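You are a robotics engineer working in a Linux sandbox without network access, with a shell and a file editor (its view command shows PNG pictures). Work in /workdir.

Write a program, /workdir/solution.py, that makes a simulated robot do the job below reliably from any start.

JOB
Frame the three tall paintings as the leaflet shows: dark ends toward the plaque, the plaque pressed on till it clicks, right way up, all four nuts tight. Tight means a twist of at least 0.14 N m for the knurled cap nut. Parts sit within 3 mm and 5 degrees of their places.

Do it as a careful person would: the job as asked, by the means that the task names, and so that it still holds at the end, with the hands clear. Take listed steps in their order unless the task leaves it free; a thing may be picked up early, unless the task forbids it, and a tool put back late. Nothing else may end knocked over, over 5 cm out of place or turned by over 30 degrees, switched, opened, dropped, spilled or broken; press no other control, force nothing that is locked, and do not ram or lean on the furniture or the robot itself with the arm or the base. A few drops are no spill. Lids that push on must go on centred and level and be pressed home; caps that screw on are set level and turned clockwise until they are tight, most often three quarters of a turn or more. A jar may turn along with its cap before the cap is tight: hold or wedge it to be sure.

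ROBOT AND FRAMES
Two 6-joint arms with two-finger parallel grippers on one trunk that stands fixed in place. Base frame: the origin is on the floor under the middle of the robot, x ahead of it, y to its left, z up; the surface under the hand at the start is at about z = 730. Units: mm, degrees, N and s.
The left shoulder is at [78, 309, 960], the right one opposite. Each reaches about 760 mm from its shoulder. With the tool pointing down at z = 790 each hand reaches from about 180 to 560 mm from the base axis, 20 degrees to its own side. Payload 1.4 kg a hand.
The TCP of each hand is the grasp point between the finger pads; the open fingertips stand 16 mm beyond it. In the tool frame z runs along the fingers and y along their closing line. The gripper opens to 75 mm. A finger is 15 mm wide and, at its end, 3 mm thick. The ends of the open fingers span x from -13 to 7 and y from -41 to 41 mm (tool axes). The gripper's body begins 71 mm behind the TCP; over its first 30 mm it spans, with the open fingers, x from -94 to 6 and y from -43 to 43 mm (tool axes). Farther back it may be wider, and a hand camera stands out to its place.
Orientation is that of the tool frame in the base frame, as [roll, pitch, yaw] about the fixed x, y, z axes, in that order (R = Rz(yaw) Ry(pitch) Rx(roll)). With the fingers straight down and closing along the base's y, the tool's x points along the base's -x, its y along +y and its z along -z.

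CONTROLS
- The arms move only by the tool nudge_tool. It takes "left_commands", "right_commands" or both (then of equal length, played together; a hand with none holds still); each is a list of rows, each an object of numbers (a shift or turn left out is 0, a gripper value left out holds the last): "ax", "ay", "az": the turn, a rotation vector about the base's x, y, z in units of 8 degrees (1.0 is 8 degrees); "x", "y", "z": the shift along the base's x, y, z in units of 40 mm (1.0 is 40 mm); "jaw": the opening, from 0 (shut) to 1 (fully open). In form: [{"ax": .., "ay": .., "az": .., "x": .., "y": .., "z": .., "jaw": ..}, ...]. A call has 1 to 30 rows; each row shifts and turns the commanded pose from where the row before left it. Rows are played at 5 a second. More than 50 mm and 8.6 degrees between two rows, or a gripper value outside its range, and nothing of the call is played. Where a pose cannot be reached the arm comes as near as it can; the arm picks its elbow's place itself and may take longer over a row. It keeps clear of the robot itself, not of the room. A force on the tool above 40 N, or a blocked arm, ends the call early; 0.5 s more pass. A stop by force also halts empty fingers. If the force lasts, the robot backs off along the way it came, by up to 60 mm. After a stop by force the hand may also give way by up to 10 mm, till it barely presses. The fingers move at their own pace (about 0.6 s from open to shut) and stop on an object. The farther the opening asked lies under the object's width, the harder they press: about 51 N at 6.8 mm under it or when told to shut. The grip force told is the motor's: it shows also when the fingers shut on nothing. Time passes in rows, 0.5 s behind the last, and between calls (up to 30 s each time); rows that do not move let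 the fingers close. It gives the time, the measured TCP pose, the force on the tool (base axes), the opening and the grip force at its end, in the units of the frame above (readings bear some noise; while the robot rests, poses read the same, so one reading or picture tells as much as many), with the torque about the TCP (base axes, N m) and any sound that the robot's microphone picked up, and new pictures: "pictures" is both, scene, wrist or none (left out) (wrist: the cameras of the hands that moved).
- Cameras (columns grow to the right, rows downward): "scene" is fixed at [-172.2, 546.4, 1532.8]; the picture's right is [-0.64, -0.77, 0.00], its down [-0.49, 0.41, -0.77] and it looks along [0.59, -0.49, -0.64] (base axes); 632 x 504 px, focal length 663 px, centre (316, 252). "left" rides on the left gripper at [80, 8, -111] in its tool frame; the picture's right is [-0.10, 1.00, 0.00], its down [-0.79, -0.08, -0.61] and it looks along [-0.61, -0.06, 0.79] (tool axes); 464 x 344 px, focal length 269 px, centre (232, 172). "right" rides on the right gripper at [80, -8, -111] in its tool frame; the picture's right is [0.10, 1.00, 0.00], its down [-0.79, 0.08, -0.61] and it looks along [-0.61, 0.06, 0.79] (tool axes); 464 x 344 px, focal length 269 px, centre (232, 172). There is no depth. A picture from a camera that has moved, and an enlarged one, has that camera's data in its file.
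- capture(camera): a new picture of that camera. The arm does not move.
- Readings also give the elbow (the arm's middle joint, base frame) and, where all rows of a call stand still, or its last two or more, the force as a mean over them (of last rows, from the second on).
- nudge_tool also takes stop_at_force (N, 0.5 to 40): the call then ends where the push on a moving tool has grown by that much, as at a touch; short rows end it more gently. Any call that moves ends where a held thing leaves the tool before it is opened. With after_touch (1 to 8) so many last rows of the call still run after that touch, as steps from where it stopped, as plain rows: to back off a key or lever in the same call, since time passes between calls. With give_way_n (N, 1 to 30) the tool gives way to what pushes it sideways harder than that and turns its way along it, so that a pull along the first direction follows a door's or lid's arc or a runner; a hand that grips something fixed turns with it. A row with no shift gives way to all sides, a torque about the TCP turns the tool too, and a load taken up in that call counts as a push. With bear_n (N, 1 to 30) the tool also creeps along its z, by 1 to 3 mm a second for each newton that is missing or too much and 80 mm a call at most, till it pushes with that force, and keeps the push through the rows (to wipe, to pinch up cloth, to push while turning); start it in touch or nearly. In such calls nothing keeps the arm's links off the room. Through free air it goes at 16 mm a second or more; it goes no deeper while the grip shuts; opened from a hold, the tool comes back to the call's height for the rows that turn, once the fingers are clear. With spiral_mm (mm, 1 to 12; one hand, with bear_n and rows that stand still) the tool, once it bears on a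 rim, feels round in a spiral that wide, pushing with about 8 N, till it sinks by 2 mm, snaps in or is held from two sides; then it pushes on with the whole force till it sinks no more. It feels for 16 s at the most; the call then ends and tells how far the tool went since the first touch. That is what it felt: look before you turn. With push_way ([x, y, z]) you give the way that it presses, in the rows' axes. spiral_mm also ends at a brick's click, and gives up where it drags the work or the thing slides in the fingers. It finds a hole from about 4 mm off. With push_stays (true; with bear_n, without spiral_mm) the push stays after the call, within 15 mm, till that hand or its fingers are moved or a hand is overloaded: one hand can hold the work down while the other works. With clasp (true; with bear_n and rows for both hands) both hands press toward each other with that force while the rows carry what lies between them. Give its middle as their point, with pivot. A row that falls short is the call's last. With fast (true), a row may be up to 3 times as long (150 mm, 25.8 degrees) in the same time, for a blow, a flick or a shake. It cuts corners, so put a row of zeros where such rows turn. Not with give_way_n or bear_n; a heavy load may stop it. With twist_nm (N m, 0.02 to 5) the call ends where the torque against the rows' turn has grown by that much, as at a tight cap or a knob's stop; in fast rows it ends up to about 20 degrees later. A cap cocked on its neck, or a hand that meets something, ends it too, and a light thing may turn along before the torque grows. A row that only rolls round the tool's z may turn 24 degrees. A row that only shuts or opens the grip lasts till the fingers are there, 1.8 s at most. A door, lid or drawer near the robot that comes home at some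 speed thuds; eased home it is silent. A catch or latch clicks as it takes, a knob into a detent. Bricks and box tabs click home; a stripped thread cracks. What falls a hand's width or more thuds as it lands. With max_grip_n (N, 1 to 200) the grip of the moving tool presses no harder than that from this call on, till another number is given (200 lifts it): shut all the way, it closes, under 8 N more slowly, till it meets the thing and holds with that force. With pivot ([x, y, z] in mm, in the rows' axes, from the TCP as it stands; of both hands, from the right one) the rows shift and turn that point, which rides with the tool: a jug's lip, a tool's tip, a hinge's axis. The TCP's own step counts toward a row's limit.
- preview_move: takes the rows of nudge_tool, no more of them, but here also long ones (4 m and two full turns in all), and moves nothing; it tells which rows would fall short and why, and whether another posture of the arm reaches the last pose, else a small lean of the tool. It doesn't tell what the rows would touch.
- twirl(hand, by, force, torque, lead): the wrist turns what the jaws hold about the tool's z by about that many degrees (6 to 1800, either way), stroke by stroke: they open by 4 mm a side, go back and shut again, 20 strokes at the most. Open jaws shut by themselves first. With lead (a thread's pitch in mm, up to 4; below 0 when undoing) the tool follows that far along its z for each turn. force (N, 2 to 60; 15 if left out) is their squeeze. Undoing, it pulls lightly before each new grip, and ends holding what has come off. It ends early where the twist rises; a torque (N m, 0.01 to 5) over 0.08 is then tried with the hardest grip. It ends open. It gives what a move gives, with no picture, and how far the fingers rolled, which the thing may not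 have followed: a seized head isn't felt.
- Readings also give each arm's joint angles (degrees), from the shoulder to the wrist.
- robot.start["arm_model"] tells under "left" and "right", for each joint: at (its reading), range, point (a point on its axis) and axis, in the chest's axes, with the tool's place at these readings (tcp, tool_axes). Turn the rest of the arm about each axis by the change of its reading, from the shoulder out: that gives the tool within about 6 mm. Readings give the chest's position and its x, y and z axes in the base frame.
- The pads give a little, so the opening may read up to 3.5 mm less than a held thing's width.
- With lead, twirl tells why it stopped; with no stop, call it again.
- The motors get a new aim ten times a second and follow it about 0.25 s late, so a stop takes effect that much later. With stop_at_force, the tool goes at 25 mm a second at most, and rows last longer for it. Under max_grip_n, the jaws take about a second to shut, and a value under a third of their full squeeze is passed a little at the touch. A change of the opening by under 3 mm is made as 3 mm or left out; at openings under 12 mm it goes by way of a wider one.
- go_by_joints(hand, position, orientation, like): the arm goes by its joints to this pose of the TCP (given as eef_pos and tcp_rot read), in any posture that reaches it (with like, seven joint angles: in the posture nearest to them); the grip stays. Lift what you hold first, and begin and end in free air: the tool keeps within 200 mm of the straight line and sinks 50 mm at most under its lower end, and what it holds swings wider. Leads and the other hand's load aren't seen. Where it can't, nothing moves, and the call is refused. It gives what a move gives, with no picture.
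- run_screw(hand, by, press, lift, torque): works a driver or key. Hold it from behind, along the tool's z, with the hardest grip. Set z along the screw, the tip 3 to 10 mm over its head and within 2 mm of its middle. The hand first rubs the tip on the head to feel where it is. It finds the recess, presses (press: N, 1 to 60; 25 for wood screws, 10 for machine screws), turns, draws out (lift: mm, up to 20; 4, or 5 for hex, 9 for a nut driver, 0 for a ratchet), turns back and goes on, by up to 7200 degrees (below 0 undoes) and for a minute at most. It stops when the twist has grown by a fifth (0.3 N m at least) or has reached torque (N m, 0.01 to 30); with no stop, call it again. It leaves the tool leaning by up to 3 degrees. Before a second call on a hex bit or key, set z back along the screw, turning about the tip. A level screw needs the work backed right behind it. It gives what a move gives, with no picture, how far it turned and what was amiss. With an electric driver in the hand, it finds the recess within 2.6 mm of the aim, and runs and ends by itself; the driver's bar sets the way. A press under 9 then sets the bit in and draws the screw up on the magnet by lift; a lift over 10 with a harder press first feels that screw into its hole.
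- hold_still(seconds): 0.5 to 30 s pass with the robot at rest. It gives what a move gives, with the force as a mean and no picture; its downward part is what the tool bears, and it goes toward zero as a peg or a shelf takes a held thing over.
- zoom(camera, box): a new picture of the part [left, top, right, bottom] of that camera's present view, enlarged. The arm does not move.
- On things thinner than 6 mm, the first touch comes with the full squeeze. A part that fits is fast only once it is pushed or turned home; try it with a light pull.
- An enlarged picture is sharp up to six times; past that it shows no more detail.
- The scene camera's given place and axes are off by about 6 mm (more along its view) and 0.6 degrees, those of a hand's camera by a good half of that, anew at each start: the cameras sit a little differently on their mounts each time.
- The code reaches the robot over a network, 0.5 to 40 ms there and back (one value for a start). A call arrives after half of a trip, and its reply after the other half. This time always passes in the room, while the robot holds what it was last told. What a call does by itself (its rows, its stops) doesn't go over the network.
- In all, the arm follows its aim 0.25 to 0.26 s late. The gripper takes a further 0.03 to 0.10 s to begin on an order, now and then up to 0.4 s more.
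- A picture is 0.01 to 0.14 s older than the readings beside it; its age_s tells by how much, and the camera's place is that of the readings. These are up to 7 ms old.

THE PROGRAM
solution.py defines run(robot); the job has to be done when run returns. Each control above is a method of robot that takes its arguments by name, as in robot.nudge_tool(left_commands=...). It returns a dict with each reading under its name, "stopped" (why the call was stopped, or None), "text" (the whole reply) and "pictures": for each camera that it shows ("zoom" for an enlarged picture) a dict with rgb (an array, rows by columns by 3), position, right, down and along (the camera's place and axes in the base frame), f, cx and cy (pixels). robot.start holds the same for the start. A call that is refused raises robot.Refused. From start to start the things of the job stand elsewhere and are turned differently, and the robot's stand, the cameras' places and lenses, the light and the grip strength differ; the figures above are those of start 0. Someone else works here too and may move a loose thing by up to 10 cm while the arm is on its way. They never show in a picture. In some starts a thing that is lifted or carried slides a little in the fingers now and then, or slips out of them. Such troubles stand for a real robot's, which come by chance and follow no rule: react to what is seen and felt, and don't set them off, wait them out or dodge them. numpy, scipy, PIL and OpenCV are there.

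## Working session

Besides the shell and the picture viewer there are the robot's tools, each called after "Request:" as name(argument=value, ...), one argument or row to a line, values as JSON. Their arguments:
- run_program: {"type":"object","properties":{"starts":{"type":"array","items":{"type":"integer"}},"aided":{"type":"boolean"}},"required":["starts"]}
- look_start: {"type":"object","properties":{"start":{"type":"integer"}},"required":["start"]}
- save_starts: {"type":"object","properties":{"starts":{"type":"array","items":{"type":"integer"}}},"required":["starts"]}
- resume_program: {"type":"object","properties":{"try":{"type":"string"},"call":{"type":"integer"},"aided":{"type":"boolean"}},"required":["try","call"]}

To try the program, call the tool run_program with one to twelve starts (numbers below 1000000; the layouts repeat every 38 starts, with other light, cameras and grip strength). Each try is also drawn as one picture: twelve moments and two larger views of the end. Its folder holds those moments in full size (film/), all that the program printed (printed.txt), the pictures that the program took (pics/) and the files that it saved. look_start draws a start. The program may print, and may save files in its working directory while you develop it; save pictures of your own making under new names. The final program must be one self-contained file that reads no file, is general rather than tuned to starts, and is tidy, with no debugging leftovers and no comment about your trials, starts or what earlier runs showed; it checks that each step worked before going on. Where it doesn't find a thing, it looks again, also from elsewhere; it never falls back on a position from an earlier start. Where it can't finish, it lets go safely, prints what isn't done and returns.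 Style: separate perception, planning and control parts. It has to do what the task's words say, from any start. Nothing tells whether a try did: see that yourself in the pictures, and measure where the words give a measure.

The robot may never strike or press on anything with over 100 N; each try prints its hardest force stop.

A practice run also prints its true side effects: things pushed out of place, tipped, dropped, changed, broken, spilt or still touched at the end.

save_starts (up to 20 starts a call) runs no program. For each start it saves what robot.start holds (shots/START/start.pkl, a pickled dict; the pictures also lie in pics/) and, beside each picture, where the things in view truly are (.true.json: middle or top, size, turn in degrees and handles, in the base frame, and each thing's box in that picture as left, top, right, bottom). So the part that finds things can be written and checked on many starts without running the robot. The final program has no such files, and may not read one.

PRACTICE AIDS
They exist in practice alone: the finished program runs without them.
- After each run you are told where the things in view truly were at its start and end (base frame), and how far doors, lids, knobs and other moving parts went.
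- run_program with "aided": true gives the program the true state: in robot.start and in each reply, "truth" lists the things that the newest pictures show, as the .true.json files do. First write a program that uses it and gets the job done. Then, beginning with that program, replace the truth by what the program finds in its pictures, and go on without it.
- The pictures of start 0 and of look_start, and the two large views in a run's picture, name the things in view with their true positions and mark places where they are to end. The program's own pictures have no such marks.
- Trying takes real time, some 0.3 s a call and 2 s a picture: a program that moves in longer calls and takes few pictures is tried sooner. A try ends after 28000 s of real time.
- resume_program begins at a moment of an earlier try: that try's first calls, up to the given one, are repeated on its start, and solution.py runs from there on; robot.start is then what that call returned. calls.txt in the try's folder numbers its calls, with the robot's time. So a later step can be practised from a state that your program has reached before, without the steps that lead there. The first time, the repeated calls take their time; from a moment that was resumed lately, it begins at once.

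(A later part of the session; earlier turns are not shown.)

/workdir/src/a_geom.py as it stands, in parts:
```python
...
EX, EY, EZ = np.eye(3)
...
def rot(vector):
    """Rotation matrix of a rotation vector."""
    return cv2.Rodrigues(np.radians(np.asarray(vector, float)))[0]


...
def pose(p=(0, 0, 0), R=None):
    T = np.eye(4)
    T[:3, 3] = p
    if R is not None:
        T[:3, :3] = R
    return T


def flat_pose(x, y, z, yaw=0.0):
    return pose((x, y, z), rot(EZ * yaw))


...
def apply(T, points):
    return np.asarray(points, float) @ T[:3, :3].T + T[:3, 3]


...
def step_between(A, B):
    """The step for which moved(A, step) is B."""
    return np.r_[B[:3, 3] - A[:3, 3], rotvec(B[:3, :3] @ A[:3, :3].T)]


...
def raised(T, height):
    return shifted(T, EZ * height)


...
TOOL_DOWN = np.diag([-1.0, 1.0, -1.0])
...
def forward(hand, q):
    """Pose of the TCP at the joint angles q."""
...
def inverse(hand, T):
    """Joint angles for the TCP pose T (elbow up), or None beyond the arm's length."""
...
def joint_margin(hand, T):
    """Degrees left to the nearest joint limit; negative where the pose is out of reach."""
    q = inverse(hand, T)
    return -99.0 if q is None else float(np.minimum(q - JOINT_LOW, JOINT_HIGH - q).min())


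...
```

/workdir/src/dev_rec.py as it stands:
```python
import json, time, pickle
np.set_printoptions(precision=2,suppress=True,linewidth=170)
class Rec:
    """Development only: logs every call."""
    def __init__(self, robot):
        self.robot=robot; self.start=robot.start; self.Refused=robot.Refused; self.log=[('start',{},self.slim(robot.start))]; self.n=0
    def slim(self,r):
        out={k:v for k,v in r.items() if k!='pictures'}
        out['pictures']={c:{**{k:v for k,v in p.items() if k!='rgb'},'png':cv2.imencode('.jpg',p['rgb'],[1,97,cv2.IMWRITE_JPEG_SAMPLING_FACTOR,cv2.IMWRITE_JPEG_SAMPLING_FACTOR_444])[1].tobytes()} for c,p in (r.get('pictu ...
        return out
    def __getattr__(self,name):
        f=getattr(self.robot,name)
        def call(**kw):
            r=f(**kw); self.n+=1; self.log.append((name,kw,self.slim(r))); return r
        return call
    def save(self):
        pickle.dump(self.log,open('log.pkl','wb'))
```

View /workdir/v/a.png

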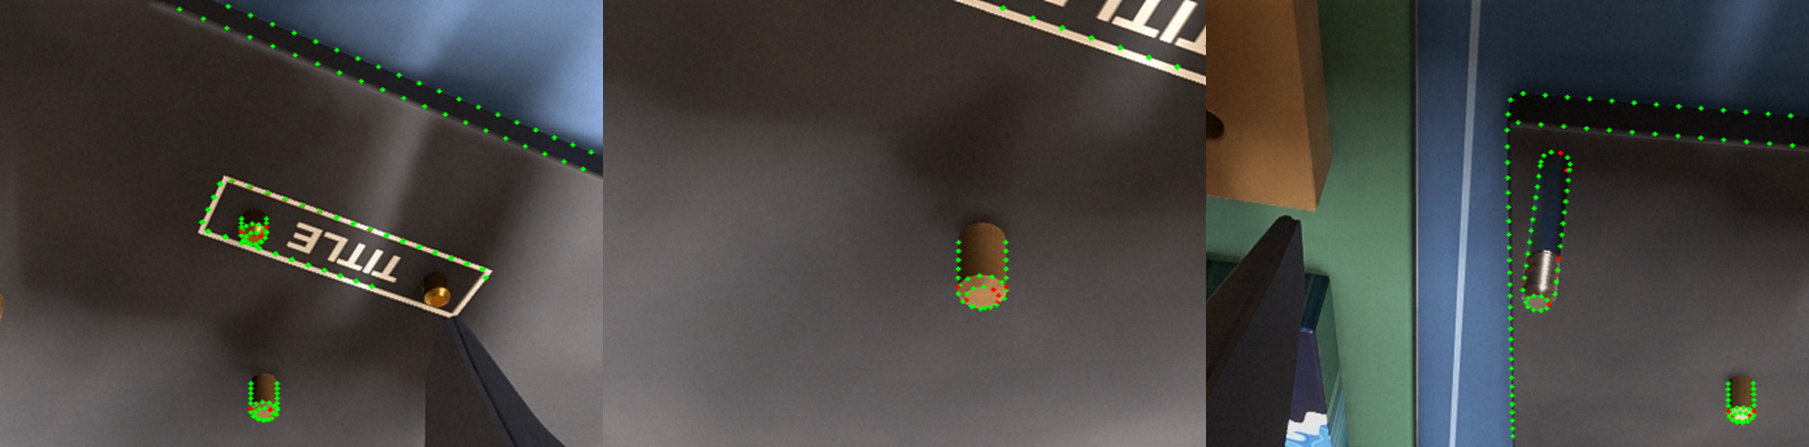

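```bash
cd /workdir
cat > src/exp4.py <<'E'
def run(robot):
    robot=Rec(robot)
    def meas(r,h): return pose(r[h+'_eef_pos'],Rotation.from_euler('xyz',r[h+'_tcp_rot'],degrees=True).as_matrix())
    s=robot.start
    cmd={h:meas(s,h) for h in ('left','right')};notes=[]
    def rows(h,T):
        d=step_between(cmd[h],T)
        n=int(max(1,np.ceil(np.linalg.norm(d[:3])/35),np.ceil(np.linalg.norm(d[3:])/8)))
        return [dict(zip(('x','y','z','ax','ay','az'),(d/n/[40,40,40,8,8,8]).tolist()))]*n
    def go(h,T,jaw=None,extra=0,pic=False,tag='',**kw):
        R=rows(h,T)
        if jaw is not None: R=[{**r,'jaw':jaw} for r in R]
        r=robot.nudge_tool(**{h+'_commands':R+[{'x':0}]*extra},pictures='wrist' if pic else 'none',**kw)
        cmd[h]=T;notes.append((robot.n,tag,h,T,meas(r,h)))
        return r
    def more(r): return [l for l in r['text'].split('\n') if not l.startswith(('left_','right_','chest','time')) and 'allow a turn' not in l]
    h='right'
    go('left',pose([280,400,950],TOOL_DOWN))
    T=pose([400,-100,820],TOOL_DOWN);go(h,T,extra=2);q=inverse(h,T)
    for j,(amp,st) in enumerate([(1,.1),(2.6,.2),(2,.15),(1.5,.12),(1.5,.12),(1.5,.15)]):
        seq=np.r_[np.arange(amp*.4,amp,st),np.arange(amp,-amp,-st*(1 if j!=1 else 1.2))]
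        for a in seq: go(h,forward(h,q+a*np.eye(6)[j]),pic=True,tag=f'j{j}')
    # stiffness: closed fingers on the bare board
    B=flat_pose(449,-76,730,-86);P=apply(B,[32,10,10+16])
    go(h,pose(P+[0,0,25],TOOL_DOWN),jaw=0,extra=2)
    for dz in list(range(12,-44,-4))+[-20,0,20]:
        r=go(h,pose(P+[0,0,dz],TOOL_DOWN),extra=2,tag='press');print(dz,step_between(pose(P,TOOL_DOWN),meas(r,h)),inverse(h,cmd[h])-inverse(h,meas(r,h)),r['right_force'],r['stopped'])
        if r['stopped']:break
    r=go(h,pose(P+[0,0,2],TOOL_DOWN),extra=2)
    for b in (5,15,30):
        r=go(h,cmd[h],extra=6,bear_n=b);print('bear',b,r['time'],step_between(pose(P,TOOL_DOWN),meas(r,h)),r['right_force'],r['stopped'],more(r))
        r=go(h,cmd[h],extra=2);print('after',r['time'],step_between(pose(P,TOOL_DOWN),meas(r,h)),r['right_force'],r['stopped'])
    r=go(h,raised(cmd[h],60),extra=2);print('up',step_between(cmd[h],meas(r,h)))
    go(h,pose([330,-300,900],TOOL_DOWN),jaw=1)
    for lean in (0,20,45):
      for y in (-500,-300,-150,0):
        out=[]
        for x in (180,220,260,300):
            T=pose([x,y,755],rot(EY*-lean)@TOOL_DOWN)
            r=robot.preview_move(right_commands=[dict(zip(('x','y','z','ax','ay','az'),(step_between(cmd[h],T)/[40,40,40,8,8,8]).tolist()))])
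            out.append((x,round(joint_margin(h,T)),r['text'][:110]))
        print(lean,y,out)
    robot.save();pickle.dump(notes,open('notes.pkl','wb'))
E
cat src/a_geom.py src/b_shapes.py src/c_track.py src/dev_rec.py src/exp4.py > solution.py
```

```text
(no output)
```

Request:
run_program(
  starts=[12],
  aided=true,
)

```text
start 12: the program ran to its end; ended at 175 s after 260 calls; force stops 0; side effects: none; picture: runs/009_start12/film.png
truly, at the start (base frame, mm): frame back board middle [449.0, -76.0, 752.0], turned -86.0 degrees; mounting cleat middle [352.0, -268.0, 745.0], turned -90.0 degrees; tall orange painting middle [500.0, -360.0, 746.0], turned -90.0 degrees; mounting cleat middle [352.0, -334.0, 745.0], turned -90.0 degrees; tall pink painting middle [500.0, -442.0, 746.0], turned -90.0 degrees; mounting cleat middle [352.0, -400.0, 745.0], turned -90.0 degrees; tall blue painting middle [500.0, -278.0, 746.0], turned -90.0 degrees; long frame rail middle [440.0, 317.0, 750.0], turned -3.0 degrees; short frame rail middle [434.0, 222.0, 750.0], turned -3.0 degrees; long frame rail middle [437.0, 269.0, 750.0], turned -3.0 degrees; short frame rail middle [432.0, 174.0, 750.0], turned -3.0 degrees; title plaque middle [352.0, -458.0, 745.0], turned 0.0 degrees; knurled cap nut middle [264.0, 120.0, 738.0], turned -90.0 degrees; knurled cap nut middle [394.0, 130.0, 746.0], turned -66.0 degrees; knurled cap nut middle [466.0, 82.0, 746.0], turned 172.0 degrees; knurled cap nut middle [509.0, 112.0, 746.0], turned -93.0 degrees
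truly, at the end (base frame, mm): frame back board middle [448.0, -78.0, 752.0], turned -86.0 degrees; mounting cleat middle [352.0, -268.0, 745.0], turned -90.0 degrees; tall orange painting middle [500.0, -360.0, 746.0], turned -90.0 degrees; mounting cleat middle [352.0, -334.0, 745.0], turned -90.0 degrees; tall pink painting middle [500.0, -442.0, 746.0], turned -90.0 degrees; mounting cleat middle [352.0, -400.0, 745.0], turned -90.0 degrees; tall blue painting middle [500.0, -278.0, 746.0], turned -90.0 degrees; long frame rail middle [440.0, 317.0, 750.0], turned -3.0 degrees; short frame rail middle [434.0, 222.0, 750.0], turned -3.0 degrees; long frame rail middle [437.0, 269.0, 750.0], turned -3.0 degrees; short frame rail middle [432.0, 174.0, 750.0], turned -3.0 degrees; title plaque middle [352.0, -458.0, 745.0], turned 0.0 degrees; knurled cap nut middle [264.0, 120.0, 738.0], turned -90.0 degrees; knurled cap nut middle [394.0, 130.0, 746.0], turned -66.0 degrees; knurled cap nut middle [466.0, 82.0, 746.0], turned 172.0 degrees; knurled cap nut middle [509.0, 112.0, 746.0], turned -93.0 degrees
ould fall short: row 1 (row 1: the arm would meet the robot's body; short by 89.0 mm and 8.0 degre"), (300, 29, 'every row is in reach')]
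20 0 [(180, 29, "right hand would fall short: row 1 (row 1: the arm would meet the robot's body; short by 215.0 mm and 12.0 deg"), (220, 36, "right hand would fall short: row 1 (row 1: the arm would meet the robot's body; short by 190.0 mm and 11.0 deg"), (260, 42, "right hand would fall short: row 1 (row 1: the arm would meet the robot's body; short by 135.0 mm and 8.0 degr"), (300, 47, 'every row is in reach')]
45 -500 [(180, 15, "right hand would fall short: row 1 (row 1: the arm would meet the robot's body; short by 193.0 mm and 29.0 deg"), (220, 14, "right hand would fall short: row 1 (row 1: the arm would meet the robot's body; short by 173.0 mm and 28.0 deg"), (260, 16, "right hand would fall short: row 1 (row 1: the arm would meet the robot's body; short by 147.0 mm and 25.0 deg"), (300, 20, 'every row is in reach')]
45 -300 [(180, -124, "right hand would fall short: row 1 (row 1: the arm would meet the robot's body; short by 142.0 mm and 30.0 deg"), (220, -99, "right hand would fall short: row 1 (row 1: the arm would meet the robot's body; short by 119.0 mm and 29.0 deg"), (260, -15, "right hand would fall short: row 1 (row 1: the arm would meet the robot's body; short by 92.0 mm and 25.0 degr"), (300, -6, "right hand would fall short: row 1 (row 1: the arm would meet the robot's body; short by 14.0 mm and 4.0 degre")]
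45 -150 [(180, 3, "right hand would fall short: row 1 (row 1: the arm would meet the robot's body; short by 174.0 mm and 29.0 deg"), (220, 2, "right hand would fall short: row 1 (row 1: the arm would meet the robot's body; short by 154.0 mm and 29.0 deg"), (260, 5, "right hand would fall short: row 1 (row 1: the arm would meet the robot's body; short by 126.0 mm and 25.0 deg"), (300, 10, "right hand would fall short: row 1 (row 1: the arm would meet the robot's body; short by 12.0 mm and 2.0 degre")]
45 0 [(180, 16, "right hand would fall short: row 1 (row 1: the arm would meet the robot's body; short by 247.0 mm and 30.0 deg"), (220, 24, "right hand would fall short: row 1 (row 1: the arm would meet the robot's body; short by 228.0 mm and 29.0 deg"), (260, 31, "right hand would fall short: row 1 (row 1: the arm would meet the robot's body; short by 194.0 mm and 26.0 deg"), (300, 37, "right hand would fall short: row 1 (row 1: the arm would meet the robot's body; short by 3.0 mm and 0.0 degree")]
```

```bash
cd /workdir; ls . src runs v | head -120; cut -c1-200 runs/009_start12/printed.txt | head -120
```

```text
.:
an1.py
an2.py
an3.py
an4.py
an5.py
an5b.py
an6.py
an7.py
an8.py
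an9.py
cal.pkl
dev.py
fits.pkl
fits2.pkl
fits3.pkl
kin0.py
mont.py
pics
plot.py
runs
shots
solution.py
src
start0
truth.py
v

runs:
002_start1
004_start29
005_start18
005_start32
005_start34
006_start12
007_start1
007_start12
007_start20
007_start8
008_start10
009_start12

src:
a_geom.py
b_shapes.py
c_track.py
dev_fit.py
dev_rec.py
exp2.py
exp3.py
exp4.py

v:
a.png
b.png
p.png
12 [ 1.89 -1.48 19.3  -0.4  -0.4  -0.4 ] [ 0.1   0.66  0.53 -0.99  0.53  0.3 ] [-2.9, -0.6, 1.8] None
8 [ 4.19 -0.38 18.5  -0.1  -1.   -0.4 ] [ 0.1   1.09  0.58 -0.79  0.49  0.3 ] [-3.3, -0.6, 3.4] None
4 [ 4.09 -0.58 13.4  -0.2  -0.8  -0.5 ] [ 0.12  0.8   0.84 -0.99  0.51  0.38] [-2.3, -0.8, 2.3] None
0 [ 5.89  0.42 12.3  -0.   -1.3  -0.4 ] [ 0.08  1.19  0.87 -0.87  0.52  0.31] [-0.7, 0.2, 2.7] None
-4 [ 6.49  0.82  9.   -0.   -1.4  -0.4 ] [ 0.05  1.21  1.02 -0.95  0.56  0.34] [0.0, 0.1, 2.6] None
-8 [ 5.99  1.22  5.2   0.09 -1.5  -0.4 ] [ 0.    1.49  0.52 -0.6   0.51  0.39] [-0.1, 0.3, 2.9] None
-12 [ 5.59  1.12  2.3  -0.   -1.3  -0.4 ] [-0.01  1.49  0.78 -1.07  0.52  0.4 ] [0.4, -0.1, 4.4] None
-16 [ 5.49  1.12  2.1  -0.   -1.3  -0.4 ] [-0.01  1.93  0.82 -1.56  0.53  0.41] [-0.2, -1.0, 6.3] None
-20 [ 5.49  1.22  2.   -0.   -1.3  -0.4 ] [-0.02  2.37  0.92 -2.09  0.53  0.42] [-0.8, -0.7, 6.6] None
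-24 [ 5.69  0.92  1.8  -0.   -1.3  -0.4 ] [ 0.02  2.79  1.   -2.6   0.52  0.37] [-5.0, -2.4, 8.2] None
-28 [ 5.39  1.12  1.3  -0.   -1.3  -0.4 ] [-0.02  3.26  0.93 -3.    0.53  0.41] [-3.4, -1.3, 9.2] None
-32 [ 5.39  0.82  1.2  -0.   -1.3  -0.4 ] [ 0.02  3.76  0.89 -3.46  0.52  0.38] [-2.5, -0.4, 10.7] None
-36 [ 5.59  0.62  1.2  -0.   -1.2  -0.3 ] [ 0.05  4.11  1.16 -4.17  0.48  0.24] [-5.2, -2.1, 12.1] None
-40 [ 5.59  0.82  1.    0.1  -1.2  -0.2 ] [ 0.06  4.6   1.12 -4.57  0.39  0.14] [-9.2, -4.5, 13.8] None
-20 [ 5.59  0.82  1.7   0.1  -1.2  -0.2 ] [ 0.06  2.27  1.01 -2.14  0.39  0.14] [-5.1, -2.0, 7.6] None
0 [ 5.49  0.12  2.4   0.1  -1.1  -0.2 ] [0.14 0.16 0.46 0.43 0.35 0.06] [-4.1, -1.7, 1.3] None
20 [-5.21 -4.78  5.4  -1.    1.5  -0.19] [ 0.18 -1.7  -0.5   0.42  0.32  0.01] [-2.7, -0.4, -4.1] None
bear 5 163.3 [ 4.49  0.22  1.6  -0.   -0.9  -0.2 ] [-3.5, -0.9, 7.2] None []
after 164.4 [ 4.49  0.22  1.6  -0.   -0.9  -0.2 ] [-4.3, -1.0, 6.8] None
bear 15 166.4 [ 4.19  0.52  1.   -0.   -0.9  -0.2 ] [-10.0, -4.3, 15.0] None []
after 167.5 [ 4.19  0.52  0.9  -0.   -0.8  -0.2 ] [-9.5, -4.1, 14.9] None
bear 30 169.4 [ 4.49  0.92 -0.3   0.3   0.4  -0.  ] [-7.7, -4.7, 26.7] None []
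after 170.5 [ 4.49  0.92 -0.3   0.4   0.4  -0.  ] [-8.1, -3.5, 26.4] None
up [  4.49   0.42 -60.     0.7   -0.2    0.  ]
0 -500 [(180, 32, "right hand would fall short: row 1 (row 1: the arm would meet the robot's body; short by 146.0 mm and 0.0 degr"), (220, 39, "right hand would fall short: row 1 (row 1: the arm would
0 -300 [(180, 10, "right hand would fall short: row 1 (row 1: the arm would meet the robot's body; short by 104.0 mm and 0.0 degr"), (220, 19, "right hand would fall short: row 1 (row 1: the arm would
0 -150 [(180, 23, "right hand would fall short: row 1 (row 1: the arm would meet the robot's body; short by 125.0 mm and 0.0 degr"), (220, 31, "right hand would fall short: row 1 (row 1: the arm would
0 0 [(180, 39, "right hand would fall short: row 1 (row 1: the arm would meet the robot's body; short by 178.0 mm and 0.0 degr"), (220, 44, "right hand would fall short: row 1 (row 1: the arm would me
20 -500 [(180, 21, "right hand would fall short: row 1 (row 1: the arm would meet the robot's body; short by 170.0 mm and 12.0 deg"), (220, 25, "right hand would fall short: row 1 (row 1: the arm woul
20 -300 [(180, -9, "right hand would fall short: row 1 (row 1: the arm would meet the robot's body; short by 124.0 mm and 12.0 deg"), (220, 0, "right hand would fall short: row 1 (row 1: the arm would
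20 -150 [(180, 11, "right hand would fall short: row 1 (row 1: the arm would meet the robot's body; short by 153.0 mm and 12.0 deg"), (220, 16, "right hand would fall short: row 1 (row 1: the arm woul
20 0 [(180, 29, "right hand would fall short: row 1 (row 1: the arm would meet the robot's body; short by 215.0 mm and 12.0 deg"), (220, 36, "right hand would fall short: row 1 (row 1: the arm would m
45 -500 [(180, 15, "right hand would fall short: row 1 (row 1: the arm would meet the robot's body; short by 193.0 mm and 29.0 deg"), (220, 14, "right hand would fall short: row 1 (row 1: the arm woul
45 -300 [(180, -124, "right hand would fall short: row 1 (row 1: the arm would meet the robot's body; short by 142.0 mm and 30.0 deg"), (220, -99, "right hand would fall short: row 1 (row 1: the arm w
45 -150 [(180, 3, "right hand would fall short: row 1 (row 1: the arm would meet the robot's body; short by 174.0 mm and 29.0 deg"), (220, 2, "right hand would fall short: row 1 (row 1: the arm would 
45 0 [(180, 16, "right hand would fall short: row 1 (row 1: the arm would meet the robot's body; short by 247.0 mm and 30.0 deg"), (220, 24, "right hand would fall short: row 1 (row 1: the arm would m
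```

```bash
cd /workdir; cat src/a_geom.py src/b_shapes.py src/c_track.py src/dev_fit.py src/dev_rec.py dev.py truth.py
```

```text
import itertools

import cv2
import numpy as np
from scipy.spatial.transform import Rotation

# ======================================================================
# Geometry helpers. Poses are 4x4 matrices; lengths in mm, angles in degrees.
# ======================================================================

EX, EY, EZ = np.eye(3)


def unit(v):
    return np.asarray(v, float) / np.linalg.norm(v)


def wrap(angle, period=360.0):
    return (angle + period / 2) % period - period / 2


def rot(vector):
    """Rotation matrix of a rotation vector."""
    return cv2.Rodrigues(np.radians(np.asarray(vector, float)))[0]


def rotvec(R):
    return Rotation.from_matrix(R).as_rotvec(degrees=True)


def pose(p=(0, 0, 0), R=None):
    T = np.eye(4)
    T[:3, 3] = p
    if R is not None:
        T[:3, :3] = R
    return T


def flat_pose(x, y, z, yaw=0.0):
    return pose((x, y, z), rot(EZ * yaw))


def inv(T):
    return pose(-T[:3, :3].T @ T[:3, 3], T[:3, :3].T)


def apply(T, points):
    return np.asarray(points, float) @ T[:3, :3].T + T[:3, 3]


def moved(T, step):
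    """T shifted by step[:3] and turned about its own origin by step[3:], in the outer axes."""
    return pose(T[:3, 3] + step[:3], rot(step[3:]) @ T[:3, :3])


def step_between(A, B):
    """The step for which moved(A, step) is B."""
    return np.r_[B[:3, 3] - A[:3, 3], rotvec(B[:3, :3] @ A[:3, :3].T)]


def shifted(T, shift):
    return pose(T[:3, 3] + shift, T[:3, :3])


def raised(T, height):
    return shifted(T, EZ * height)


def yaw_of(T):
    return np.degrees(np.arctan2(T[1, 0], T[0, 0]))


def tilt_of(T):
    return np.degrees(np.arccos(np.clip(T[2, 2], -1, 1)))


# ======================================================================
# Arm kinematics. Joint 1 and joint 6 count anticlockwise seen from above for both arms.
# ======================================================================

BASES = {'left': np.array([60.0, 300.0, 960.0]), 'right': np.array([60.0, -300.0, 960.0])}
SHOULDER_OUT, UPPER_ARM, WRIST_DROP = 20.0, 264.0, 74.0
FOREARM, FOREARM_BEND = np.hypot(245.0, 60.0), np.degrees(np.arctan2(60.0, 245.0))
WRIST_IN_TOOL = np.array([-44.0, 0.0, -166.3])
TOOL_DOWN = np.diag([-1.0, 1.0, -1.0])
JOINT_LOW = np.array([-100.0, -40.0, 22.0, -84.0, -80.0, -115.0])
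JOINT_HIGH = np.array([100.0, 110.0, 170.0, 84.0, 80.0, 115.0])


def forward(hand, q):
    """Pose of the TCP at the joint angles q."""
    upper, fore, last = np.radians([q[1], q[1] + q[2] - FOREARM_BEND, q[1] + q[2] + q[3]])
    r = SHOULDER_OUT + UPPER_ARM * np.sin(upper) + FOREARM * np.sin(fore) + WRIST_DROP * np.sin(last)
    z = UPPER_ARM * np.cos(upper) + FOREARM * np.cos(fore) + WRIST_DROP * np.cos(last)
    swing = rot(EZ * q[0])
    R = swing @ rot(EY * (q[1] + q[2] + q[3] - 180)) @ rot(EX * q[4]) @ rot(EZ * q[5]) @ TOOL_DOWN
    return pose(BASES[hand] + swing @ [r, 0, z] - R @ WRIST_IN_TOOL, R)


def inverse(hand, T):
    """Joint angles for the TCP pose T (elbow up), or None beyond the arm's length."""
    w = apply(T, WRIST_IN_TOOL) - BASES[hand]
    swing = np.degrees(np.arctan2(w[1], w[0]))
    M = rot(EZ * -swing) @ T[:3, :3] @ TOOL_DOWN
    side = np.degrees(np.arcsin(np.clip(-M[1, 2], -1, 1)))
    last = np.degrees(np.arctan2(M[0, 2], M[2, 2])) + 180
    spin = np.degrees(np.arctan2(M[1, 0], M[1, 1]))
    r = np.hypot(w[0], w[1]) - SHOULDER_OUT - WRIST_DROP * np.sin(np.radians(last))
    z = w[2] - WRIST_DROP * np.cos(np.radians(last))
    c = (r * r + z * z - UPPER_ARM ** 2 - FOREARM ** 2) / (2 * UPPER_ARM * FOREARM)
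    if abs(c) > 1:
        return None
    bend = np.arccos(c)
    upper = np.degrees(np.arctan2(r, z) - np.arctan2(FOREARM * np.sin(bend), UPPER_ARM + FOREARM * c))
    elbow = np.degrees(bend) + FOREARM_BEND
    return np.array([swing, upper, elbow, last - upper - elbow, side, spin])


def joint_margin(hand, T):
    """Degrees left to the nearest joint limit; negative where the pose is out of reach."""
    q = inverse(hand, T)
    return -99.0 if q is None else float(np.minimum(q - JOINT_LOW, JOINT_HIGH - q).min())


def jacobian(hand, q):
    T = forward(hand, q)
    return np.array([step_between(T, forward(hand, q + 0.01 * e)) * 100 for e in np.eye(6)]).T

# ======================================================================
# Shapes of the parts. Each part's origin is the middle of its underside, x along its length.
# ======================================================================


class Shape:
    """Convex solids, which hide what lies behind them, and the edges that show in a picture."""

    def __init__(self, size):
        self.size = np.array(size, float)
        self.normals, self.offsets = np.zeros((0, 8, 3)), np.zeros((0, 8))
        self.points, self.tangents = np.zeros((0, 3)), np.zeros((0, 3))
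        self.turned = []

    def solid(self, normals, offsets):
        order = np.arange(8) % len(offsets)
        self.normals = np.concatenate([self.normals, [np.asarray(normals, float)[order]]])
        self.offsets = np.concatenate([self.offsets, [np.asarray(offsets, float)[order]]])

    def box(self, low, high):
        self.solid(np.r_[np.eye(3), -np.eye(3)], np.r_[high, -np.array(low)])

    def line(self, a, b, spacing):
        a, b = np.array(a, float), np.array(b, float)
        n = max(1, round(np.linalg.norm(b - a) / spacing))
        self.points = np.r_[self.points, a + np.outer((np.arange(n) + 0.5) / n, b - a)]
        self.tangents = np.r_[self.tangents, np.tile(unit(b - a), (n, 1))]

    def loop(self, corners, spacing):
        for a, b in zip(corners, np.roll(corners, -1, axis=0)):
            self.line(a, b, spacing)

    def ring(self, x, y, z, radius, n=10):
        a = np.arange(n) * 2 * np.pi / n
        self.points = np.r_[self.points, np.c_[x + radius * np.cos(a), y + radius * np.sin(a), np.full(n, z)]]
        self.tangents = np.r_[self.tangents, np.c_[-np.sin(a), np.cos(a), np.zeros(n)]]

    def prism(self, outline, width, spacing):
        """Edges of an outline in x and z that is drawn out along y."""
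        for y in (-width / 2, width / 2):
            self.loop([(x, y, z) for x, z in outline], spacing)
        for x, z in outline:
            self.line((x, -width / 2, z), (x, width / 2, z), min(spacing, 4))

    def block(self, length, width, height, spacing):
        self.box((-length / 2, -width / 2, 0), (length / 2, width / 2, height))
        self.prism([(-length / 2, 0), (length / 2, 0), (length / 2, height), (-length / 2, height)], width, spacing)

    def post(self, x, y, low, high, radius, levels):
        """An upright cylinder; its two sides show at so many levels."""
        a = np.arange(6) * np.pi / 3
        normals = np.r_[np.c_[np.cos(a), np.sin(a), np.zeros(6)], [EZ, -EZ]]
        self.solid(normals, np.r_[normals[:6] @ (x, y, 0) + 0.87 * radius, high, -low])
        self.turned += [(x, y, low + (high - low) * (i + 0.5) / levels, radius, 0.0) for i in range(levels)]

    def edges(self, eye):
        """Edge points and their directions as seen from eye (in the shape's frame), hidden ones included."""
        if not self.turned:
            return self.points, self.tangents
        x, y, z, radius, slope = np.array(self.turned).T
        dx, dy = eye[0] - x, eye[1] - y
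        c = (radius + slope * (eye[2] - z)) / np.maximum(np.hypot(dx, dy), 1e-6)
        shown = np.abs(c) < 1
        points, tangents = [self.points], [self.tangents]
        for side in (-1, 1):
            a = np.arctan2(dy, dx) + side * np.arccos(np.clip(c, -1, 1))
            points.append(np.c_[x + radius * np.cos(a), y + radius * np.sin(a), z][shown])
            tangents.append(np.c_[slope * np.cos(a), slope * np.sin(a), np.ones(len(a))][shown])
        return np.concatenate(points), np.concatenate(tangents)

    def hides(self, points, eye, grow=-0.25):
        """Which points (in the shape's frame) have one of the solids between them and eye."""
        normals = self.normals.reshape(-1, 3)
        gap = (self.offsets.ravel() + grow - points @ normals.T).reshape(len(points), -1, 8)
        rate = ((eye - points) @ normals.T).reshape(gap.shape)
        rate[np.abs(rate) < 1e-9] = 1e-9
        t = gap / rate
        enter = np.where(rate < 0, t, 0).max(axis=2)
        leave = np.where(rate > 0, t, 1).min(axis=2)
        return (np.maximum(enter, 0) < leave).any(axis=1)

# ======================================================================
# Perception: fitting a shape's edges to pictures
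# ======================================================================


class Picture:
    """One picture. T takes the camera's axes (right, down, along) into the base frame."""

    def __init__(self, data, T=None):
        self.rgb = np.asarray(data['rgb'], np.float32)
        self.f, self.centre = data['f'], np.array([data['cx'], data['cy']]) - 0.5
        self.size = np.array(self.rgb.shape[1::-1])
        self.T = T if T is not None else pose(data['position'], np.array([data[k] for k in ('right', 'down', 'along')]).T)

    def project(self, points):
        c = (points - self.T[:3, 3]) @ self.T[:3, :3]
        return self.centre + self.f * c[..., :2] / np.maximum(c[..., 2:], 1e-3), c[..., 2]

    def contains(self, uv, margin):
        return ((uv >= margin) & (uv <= self.size - 1 - margin)).all(axis=-1)

    def sample(self, uv):
        uv = np.asarray(uv, np.float32)
        return cv2.remap(self.rgb, uv[..., 0], uv[..., 1], cv2.INTER_LINEAR, borderMode=cv2.BORDER_REPLICATE)


def edge_candidates(picture, uv, normal, reach, keep=4):
    """Offsets (pixels along normal) and strengths of the colour edges near the points uv."""
    steps = np.arange(-reach - 2, reach + 3)
    line = uv[:, None] + steps[:, None] * normal[:, None]
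    tangent = (normal @ [[0, 1], [-1, 0]])[:, None]
    strips = [picture.sample(line + k * tangent) for k in (-2, -1, 0, 1, 2)]
    profile = sum(strips) / 5
    across = np.linalg.norm(profile[:, 2:] - profile[:, :-2], axis=2) / 2
    along = np.linalg.norm(strips[4] + strips[3] - strips[1] - strips[0], axis=2)[:, 2:-2] / 6
    before, here, after = across[:, :-2], across[:, 1:-1], across[:, 2:]
    floor = 2.0 + 0.035 * np.linalg.norm(profile, axis=2)[:, 2:-2]
    strength = np.where((here > before) & (here >= after), here ** 2 / (here ** 2 + floor ** 2 + 6 * along ** 2), 0)
    offset = steps[2:-2] + 0.5 * (before - after) / np.minimum(before - 2 * here + after, -1e-6)
    best = np.argsort(-strength, axis=1)[:, :keep]
    return np.take_along_axis(offset, best, 1), np.take_along_axis(strength, best, 1)
def edge_terms(pictures, shape, T, hidden, reach):
    eye = pictures[0].T[:3, 3]
    local_eye = apply(inv(T), eye)
    P, D = shape.edges(local_eye)
    keep = ~shape.hides(P, local_eye)
    P, D = apply(T, P[keep]), D[keep] @ T[:3, :3].T
    keep = ~hidden(P)
    P, D = P[keep], D[keep]
    out = []
    for pic in pictures:
        uv, depth = pic.project(P)
        t = pic.project(P + 0.1 * D)[0] - uv
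        length = np.linalg.norm(t, axis=1)
        ok = pic.contains(uv, 3) & (depth > 20) & (length > 0.02 * pic.f / depth)
        if not ok.any(): continue
        n = (t[ok] / length[ok, None]) @ [[0, -1], [1, 0]]
        c = (uv[ok] - pic.centre) / pic.f
        g = np.c_[n, -(n * c).sum(1)] * (pic.f / depth[ok, None]) @ pic.T[:3, :3].T
        J = np.c_[g, np.radians(np.cross(P[ok] - T[:3, 3], g))]
        out.append((J, *edge_candidates(pic, uv[ok], n, reach), P[ok], uv[ok], n))
    return [np.concatenate(a) for a in zip(*out)]

def settle(J, offset, strength, steps, pull, info, widths):
    for width in widths:
        r = offset[None] - (steps @ J.T)[:, :, None]
        w = strength * np.exp(-0.5 * (r / width) ** 2)
        total = w.sum(2)
        weight = 1 / (total + 0.15) / (max(width, 1.0) ** 2 * 2)
        H = np.einsum('sn,ni,nj->sij', total * weight, J, J, optimize=True) + info
        b = ((w * r).sum(2) * weight) @ J - (steps + pull) @ info
        steps = steps + np.linalg.solve(H, b[..., None])[..., 0]
    r = offset[None] - (steps @ J.T)[:, :, None]
    match = (strength * np.exp(-0.5 * (r / widths[-1]) ** 2)).max(2)
    return steps, match, H

def fit(pictures, shape, T0, cov, hidden, seeds=40, reach=24):
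    info = np.linalg.inv(cov)
    rng = np.random.default_rng(0)
    T = T0
    for k, (rc, widths) in enumerate([(reach, (5, 4, 3, 3, 2, 2, 1.5, 1.5)), (6, (2, 1.5, 1, 1)), (4, (1, 1, 1))]):
        J, offset, strength, P, uv, n = edge_terms(pictures[:1] if k < 2 else pictures, shape, T, hidden, rc)
        steps = np.zeros((1, 6))
        if k == 0:
            steps = np.r_[steps, rng.multivariate_normal(np.zeros(6), cov, seeds)]
        pull = step_between(T0, T)
        steps, match, H = settle(J, offset, strength, steps, pull, info, widths)
        score = match.sum(1) - 0.5 * np.einsum('si,ij,sj->s', steps + pull, info, steps + pull)
        b = score.argmax()
        T = moved(T, steps[b])
    return T, np.linalg.inv(H[b]), match[b]

def draw(pic, shape, T, hidden, im, scale, col=(0,255,0)):
    J, offset, strength, P, uv, n = edge_terms([pic], shape, T, hidden, 3)
    m = (strength*np.exp(-0.5*offset**2)).max(1)
    for u,k in zip(uv,m):
        cv2.circle(im,tuple(((u+0.5)*scale*16-8).astype(int)),20,col if k>0.3 else (0,0,255),-1,cv2.LINE_AA,4)
import json, time, pickle
np.set_printoptions(precision=2,suppress=True,linewidth=170)
class Rec:
    """Development only: logs every call."""
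    def __init__(self, robot):
        self.robot=robot; self.start=robot.start; self.Refused=robot.Refused; self.log=[('start',{},self.slim(robot.start))]; self.n=0
    def slim(self,r):
        out={k:v for k,v in r.items() if k!='pictures'}
        out['pictures']={c:{**{k:v for k,v in p.items() if k!='rgb'},'png':cv2.imencode('.jpg',p['rgb'],[1,97,cv2.IMWRITE_JPEG_SAMPLING_FACTOR,cv2.IMWRITE_JPEG_SAMPLING_FACTOR_444])[1].tobytes()} for c,p in (r.get('pictures') or {}).items()}
        return out
    def __getattr__(self,name):
        f=getattr(self.robot,name)
        def call(**kw):
            r=f(**kw); self.n+=1; self.log.append((name,kw,self.slim(r))); return r
        return call
    def save(self):
        pickle.dump(self.log,open('log.pkl','wb'))
import sys,pickle
sys.path.insert(0,'/workdir/src')
import numpy as np,cv2
from plot import panel; from mont import mont
np.set_printoptions(precision=2,suppress=True,linewidth=170)
def load(run):
    L=pickle.load(open(f'/workdir/runs/{run}/log.pkl','rb'))
    return L
def pic(p):
    p=dict(p); p['rgb']=cv2.imdecode(np.frombuffer(p['png'],np.uint8),1); return p
import json,glob
def truth(s):
    out={}
    for c in ('scene','left','right'):
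        for t in json.load(open(f'/workdir/shots/{s}/pics/000_{c}.true.json'))['things']:
            out[(t['name'],tuple(t['centre']))]=t
    return list(out.values())
```

```bash
cd /workdir; cat src/exp4.py; cat mont.py plot.py
```

```text
def run(robot):
    robot=Rec(robot)
    def meas(r,h): return pose(r[h+'_eef_pos'],Rotation.from_euler('xyz',r[h+'_tcp_rot'],degrees=True).as_matrix())
    s=robot.start
    cmd={h:meas(s,h) for h in ('left','right')};notes=[]
    def rows(h,T):
        d=step_between(cmd[h],T)
        n=int(max(1,np.ceil(np.linalg.norm(d[:3])/35),np.ceil(np.linalg.norm(d[3:])/8)))
        return [dict(zip(('x','y','z','ax','ay','az'),(d/n/[40,40,40,8,8,8]).tolist()))]*n
    def go(h,T,jaw=None,extra=0,pic=False,tag='',**kw):
        R=rows(h,T)
        if jaw is not None: R=[{**r,'jaw':jaw} for r in R]
        r=robot.nudge_tool(**{h+'_commands':R+[{'x':0}]*extra},pictures='wrist' if pic else 'none',**kw)
        cmd[h]=T;notes.append((robot.n,tag,h,T,meas(r,h)))
        return r
    def more(r): return [l for l in r['text'].split('\n') if not l.startswith(('left_','right_','chest','time')) and 'allow a turn' not in l]
    h='right'
    go('left',pose([280,400,950],TOOL_DOWN))
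    T=pose([400,-100,820],TOOL_DOWN);go(h,T,extra=2);q=inverse(h,T)
    for j,(amp,st) in enumerate([(1,.1),(2.6,.2),(2,.15),(1.5,.12),(1.5,.12),(1.5,.15)]):
        seq=np.r_[np.arange(amp*.4,amp,st),np.arange(amp,-amp,-st*(1 if j!=1 else 1.2))]
        for a in seq: go(h,forward(h,q+a*np.eye(6)[j]),pic=True,tag=f'j{j}')
    # stiffness: closed fingers on the bare board
    B=flat_pose(449,-76,730,-86);P=apply(B,[32,10,10+16])
    go(h,pose(P+[0,0,25],TOOL_DOWN),jaw=0,extra=2)
    for dz in list(range(12,-44,-4))+[-20,0,20]:
        r=go(h,pose(P+[0,0,dz],TOOL_DOWN),extra=2,tag='press');print(dz,step_between(pose(P,TOOL_DOWN),meas(r,h)),inverse(h,cmd[h])-inverse(h,meas(r,h)),r['right_force'],r['stopped'])
        if r['stopped']:break
    r=go(h,pose(P+[0,0,2],TOOL_DOWN),extra=2)
    for b in (5,15,30):
        r=go(h,cmd[h],extra=6,bear_n=b);print('bear',b,r['time'],step_between(pose(P,TOOL_DOWN),meas(r,h)),r['right_force'],r['stopped'],more(r))
        r=go(h,cmd[h],extra=2);print('after',r['time'],step_between(pose(P,TOOL_DOWN),meas(r,h)),r['right_force'],r['stopped'])
    r=go(h,raised(cmd[h],60),extra=2);print('up',step_between(cmd[h],meas(r,h)))
    go(h,pose([330,-300,900],TOOL_DOWN),jaw=1)
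    for lean in (0,20,45):
      for y in (-500,-300,-150,0):
        out=[]
        for x in (180,220,260,300):
            T=pose([x,y,755],rot(EY*-lean)@TOOL_DOWN)
            r=robot.preview_move(right_commands=[dict(zip(('x','y','z','ax','ay','az'),(step_between(cmd[h],T)/[40,40,40,8,8,8]).tolist()))])
            out.append((x,round(joint_margin(h,T)),r['text'][:110]))
        print(lean,y,out)
    robot.save();pickle.dump(notes,open('notes.pkl','wb'))
import sys,cv2,numpy as np
def mont(ims,cols,out,scale=1.0):
    ims=[cv2.resize(i,None,fx=scale,fy=scale,interpolation=cv2.INTER_AREA if scale<1 else cv2.INTER_CUBIC) for i in ims]
    h=max(i.shape[0] for i in ims);w=max(i.shape[1] for i in ims)
    rows=(len(ims)+cols-1)//cols
    M=np.zeros((rows*h,cols*w,3),np.uint8)
    for k,i in enumerate(ims):
        M[k//cols*h:k//cols*h+i.shape[0],k%cols*w:k%cols*w+i.shape[1]]=i
    cv2.imwrite(out,M)
if __name__=='__main__':
    out=sys.argv[1];cols=int(sys.argv[2]);sc=float(sys.argv[3])
    mont([cv2.imread(f) for f in sys.argv[4:]],cols,out,sc)
import cv2,numpy as np
COL=[(200,0,0),(0,0,220),(0,140,0),(0,140,220),(160,0,160),(0,0,0),(150,150,0)]
def panel(series,w=300,h=220,title='',line=False):
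    im=np.full((h,w,3),255,np.uint8)
    al=np.vstack([np.array(s,float).reshape(-1,2) for s in series]); lo=al.min(0);hi=al.max(0);m=(hi-lo)*.05+1e-9;lo-=m;hi+=m
    f=lambda p:(int(38+(p[0]-lo[0])/(hi[0]-lo[0])*(w-42)),int(h-16-(p[1]-lo[1])/(hi[1]-lo[1])*(h-30)))
    for d in (0,1):
        st=10**np.floor(np.log10((hi[d]-lo[d])/2.5)); st*=5 if (hi[d]-lo[d])/st>16 else 2 if (hi[d]-lo[d])/st>7 else 1
        for v in np.arange(np.ceil(lo[d]/st)*st,hi[d],st):
            a,b=lo.copy(),hi.copy();a[d]=b[d]=v
            cv2.line(im,f(a),f(b),(120,)*3 if abs(v)<1e-9 else (220,)*3)
            cv2.putText(im,'%g'%round(v,4),(f(a)[0]-8,h-3) if d==0 else (0,f(a)[1]+3),0,0.33,(0,0,0))
    for k,s in enumerate(series):
        s=np.array(s,float).reshape(-1,2)
        for i,p in enumerate(s):
            cv2.circle(im,f(p),2,COL[k%7],-1)
            if line and i: cv2.line(im,f(s[i-1]),f(p),COL[k%7])
    cv2.putText(im,title,(40,10),0,0.4,(0,0,0));return im
```

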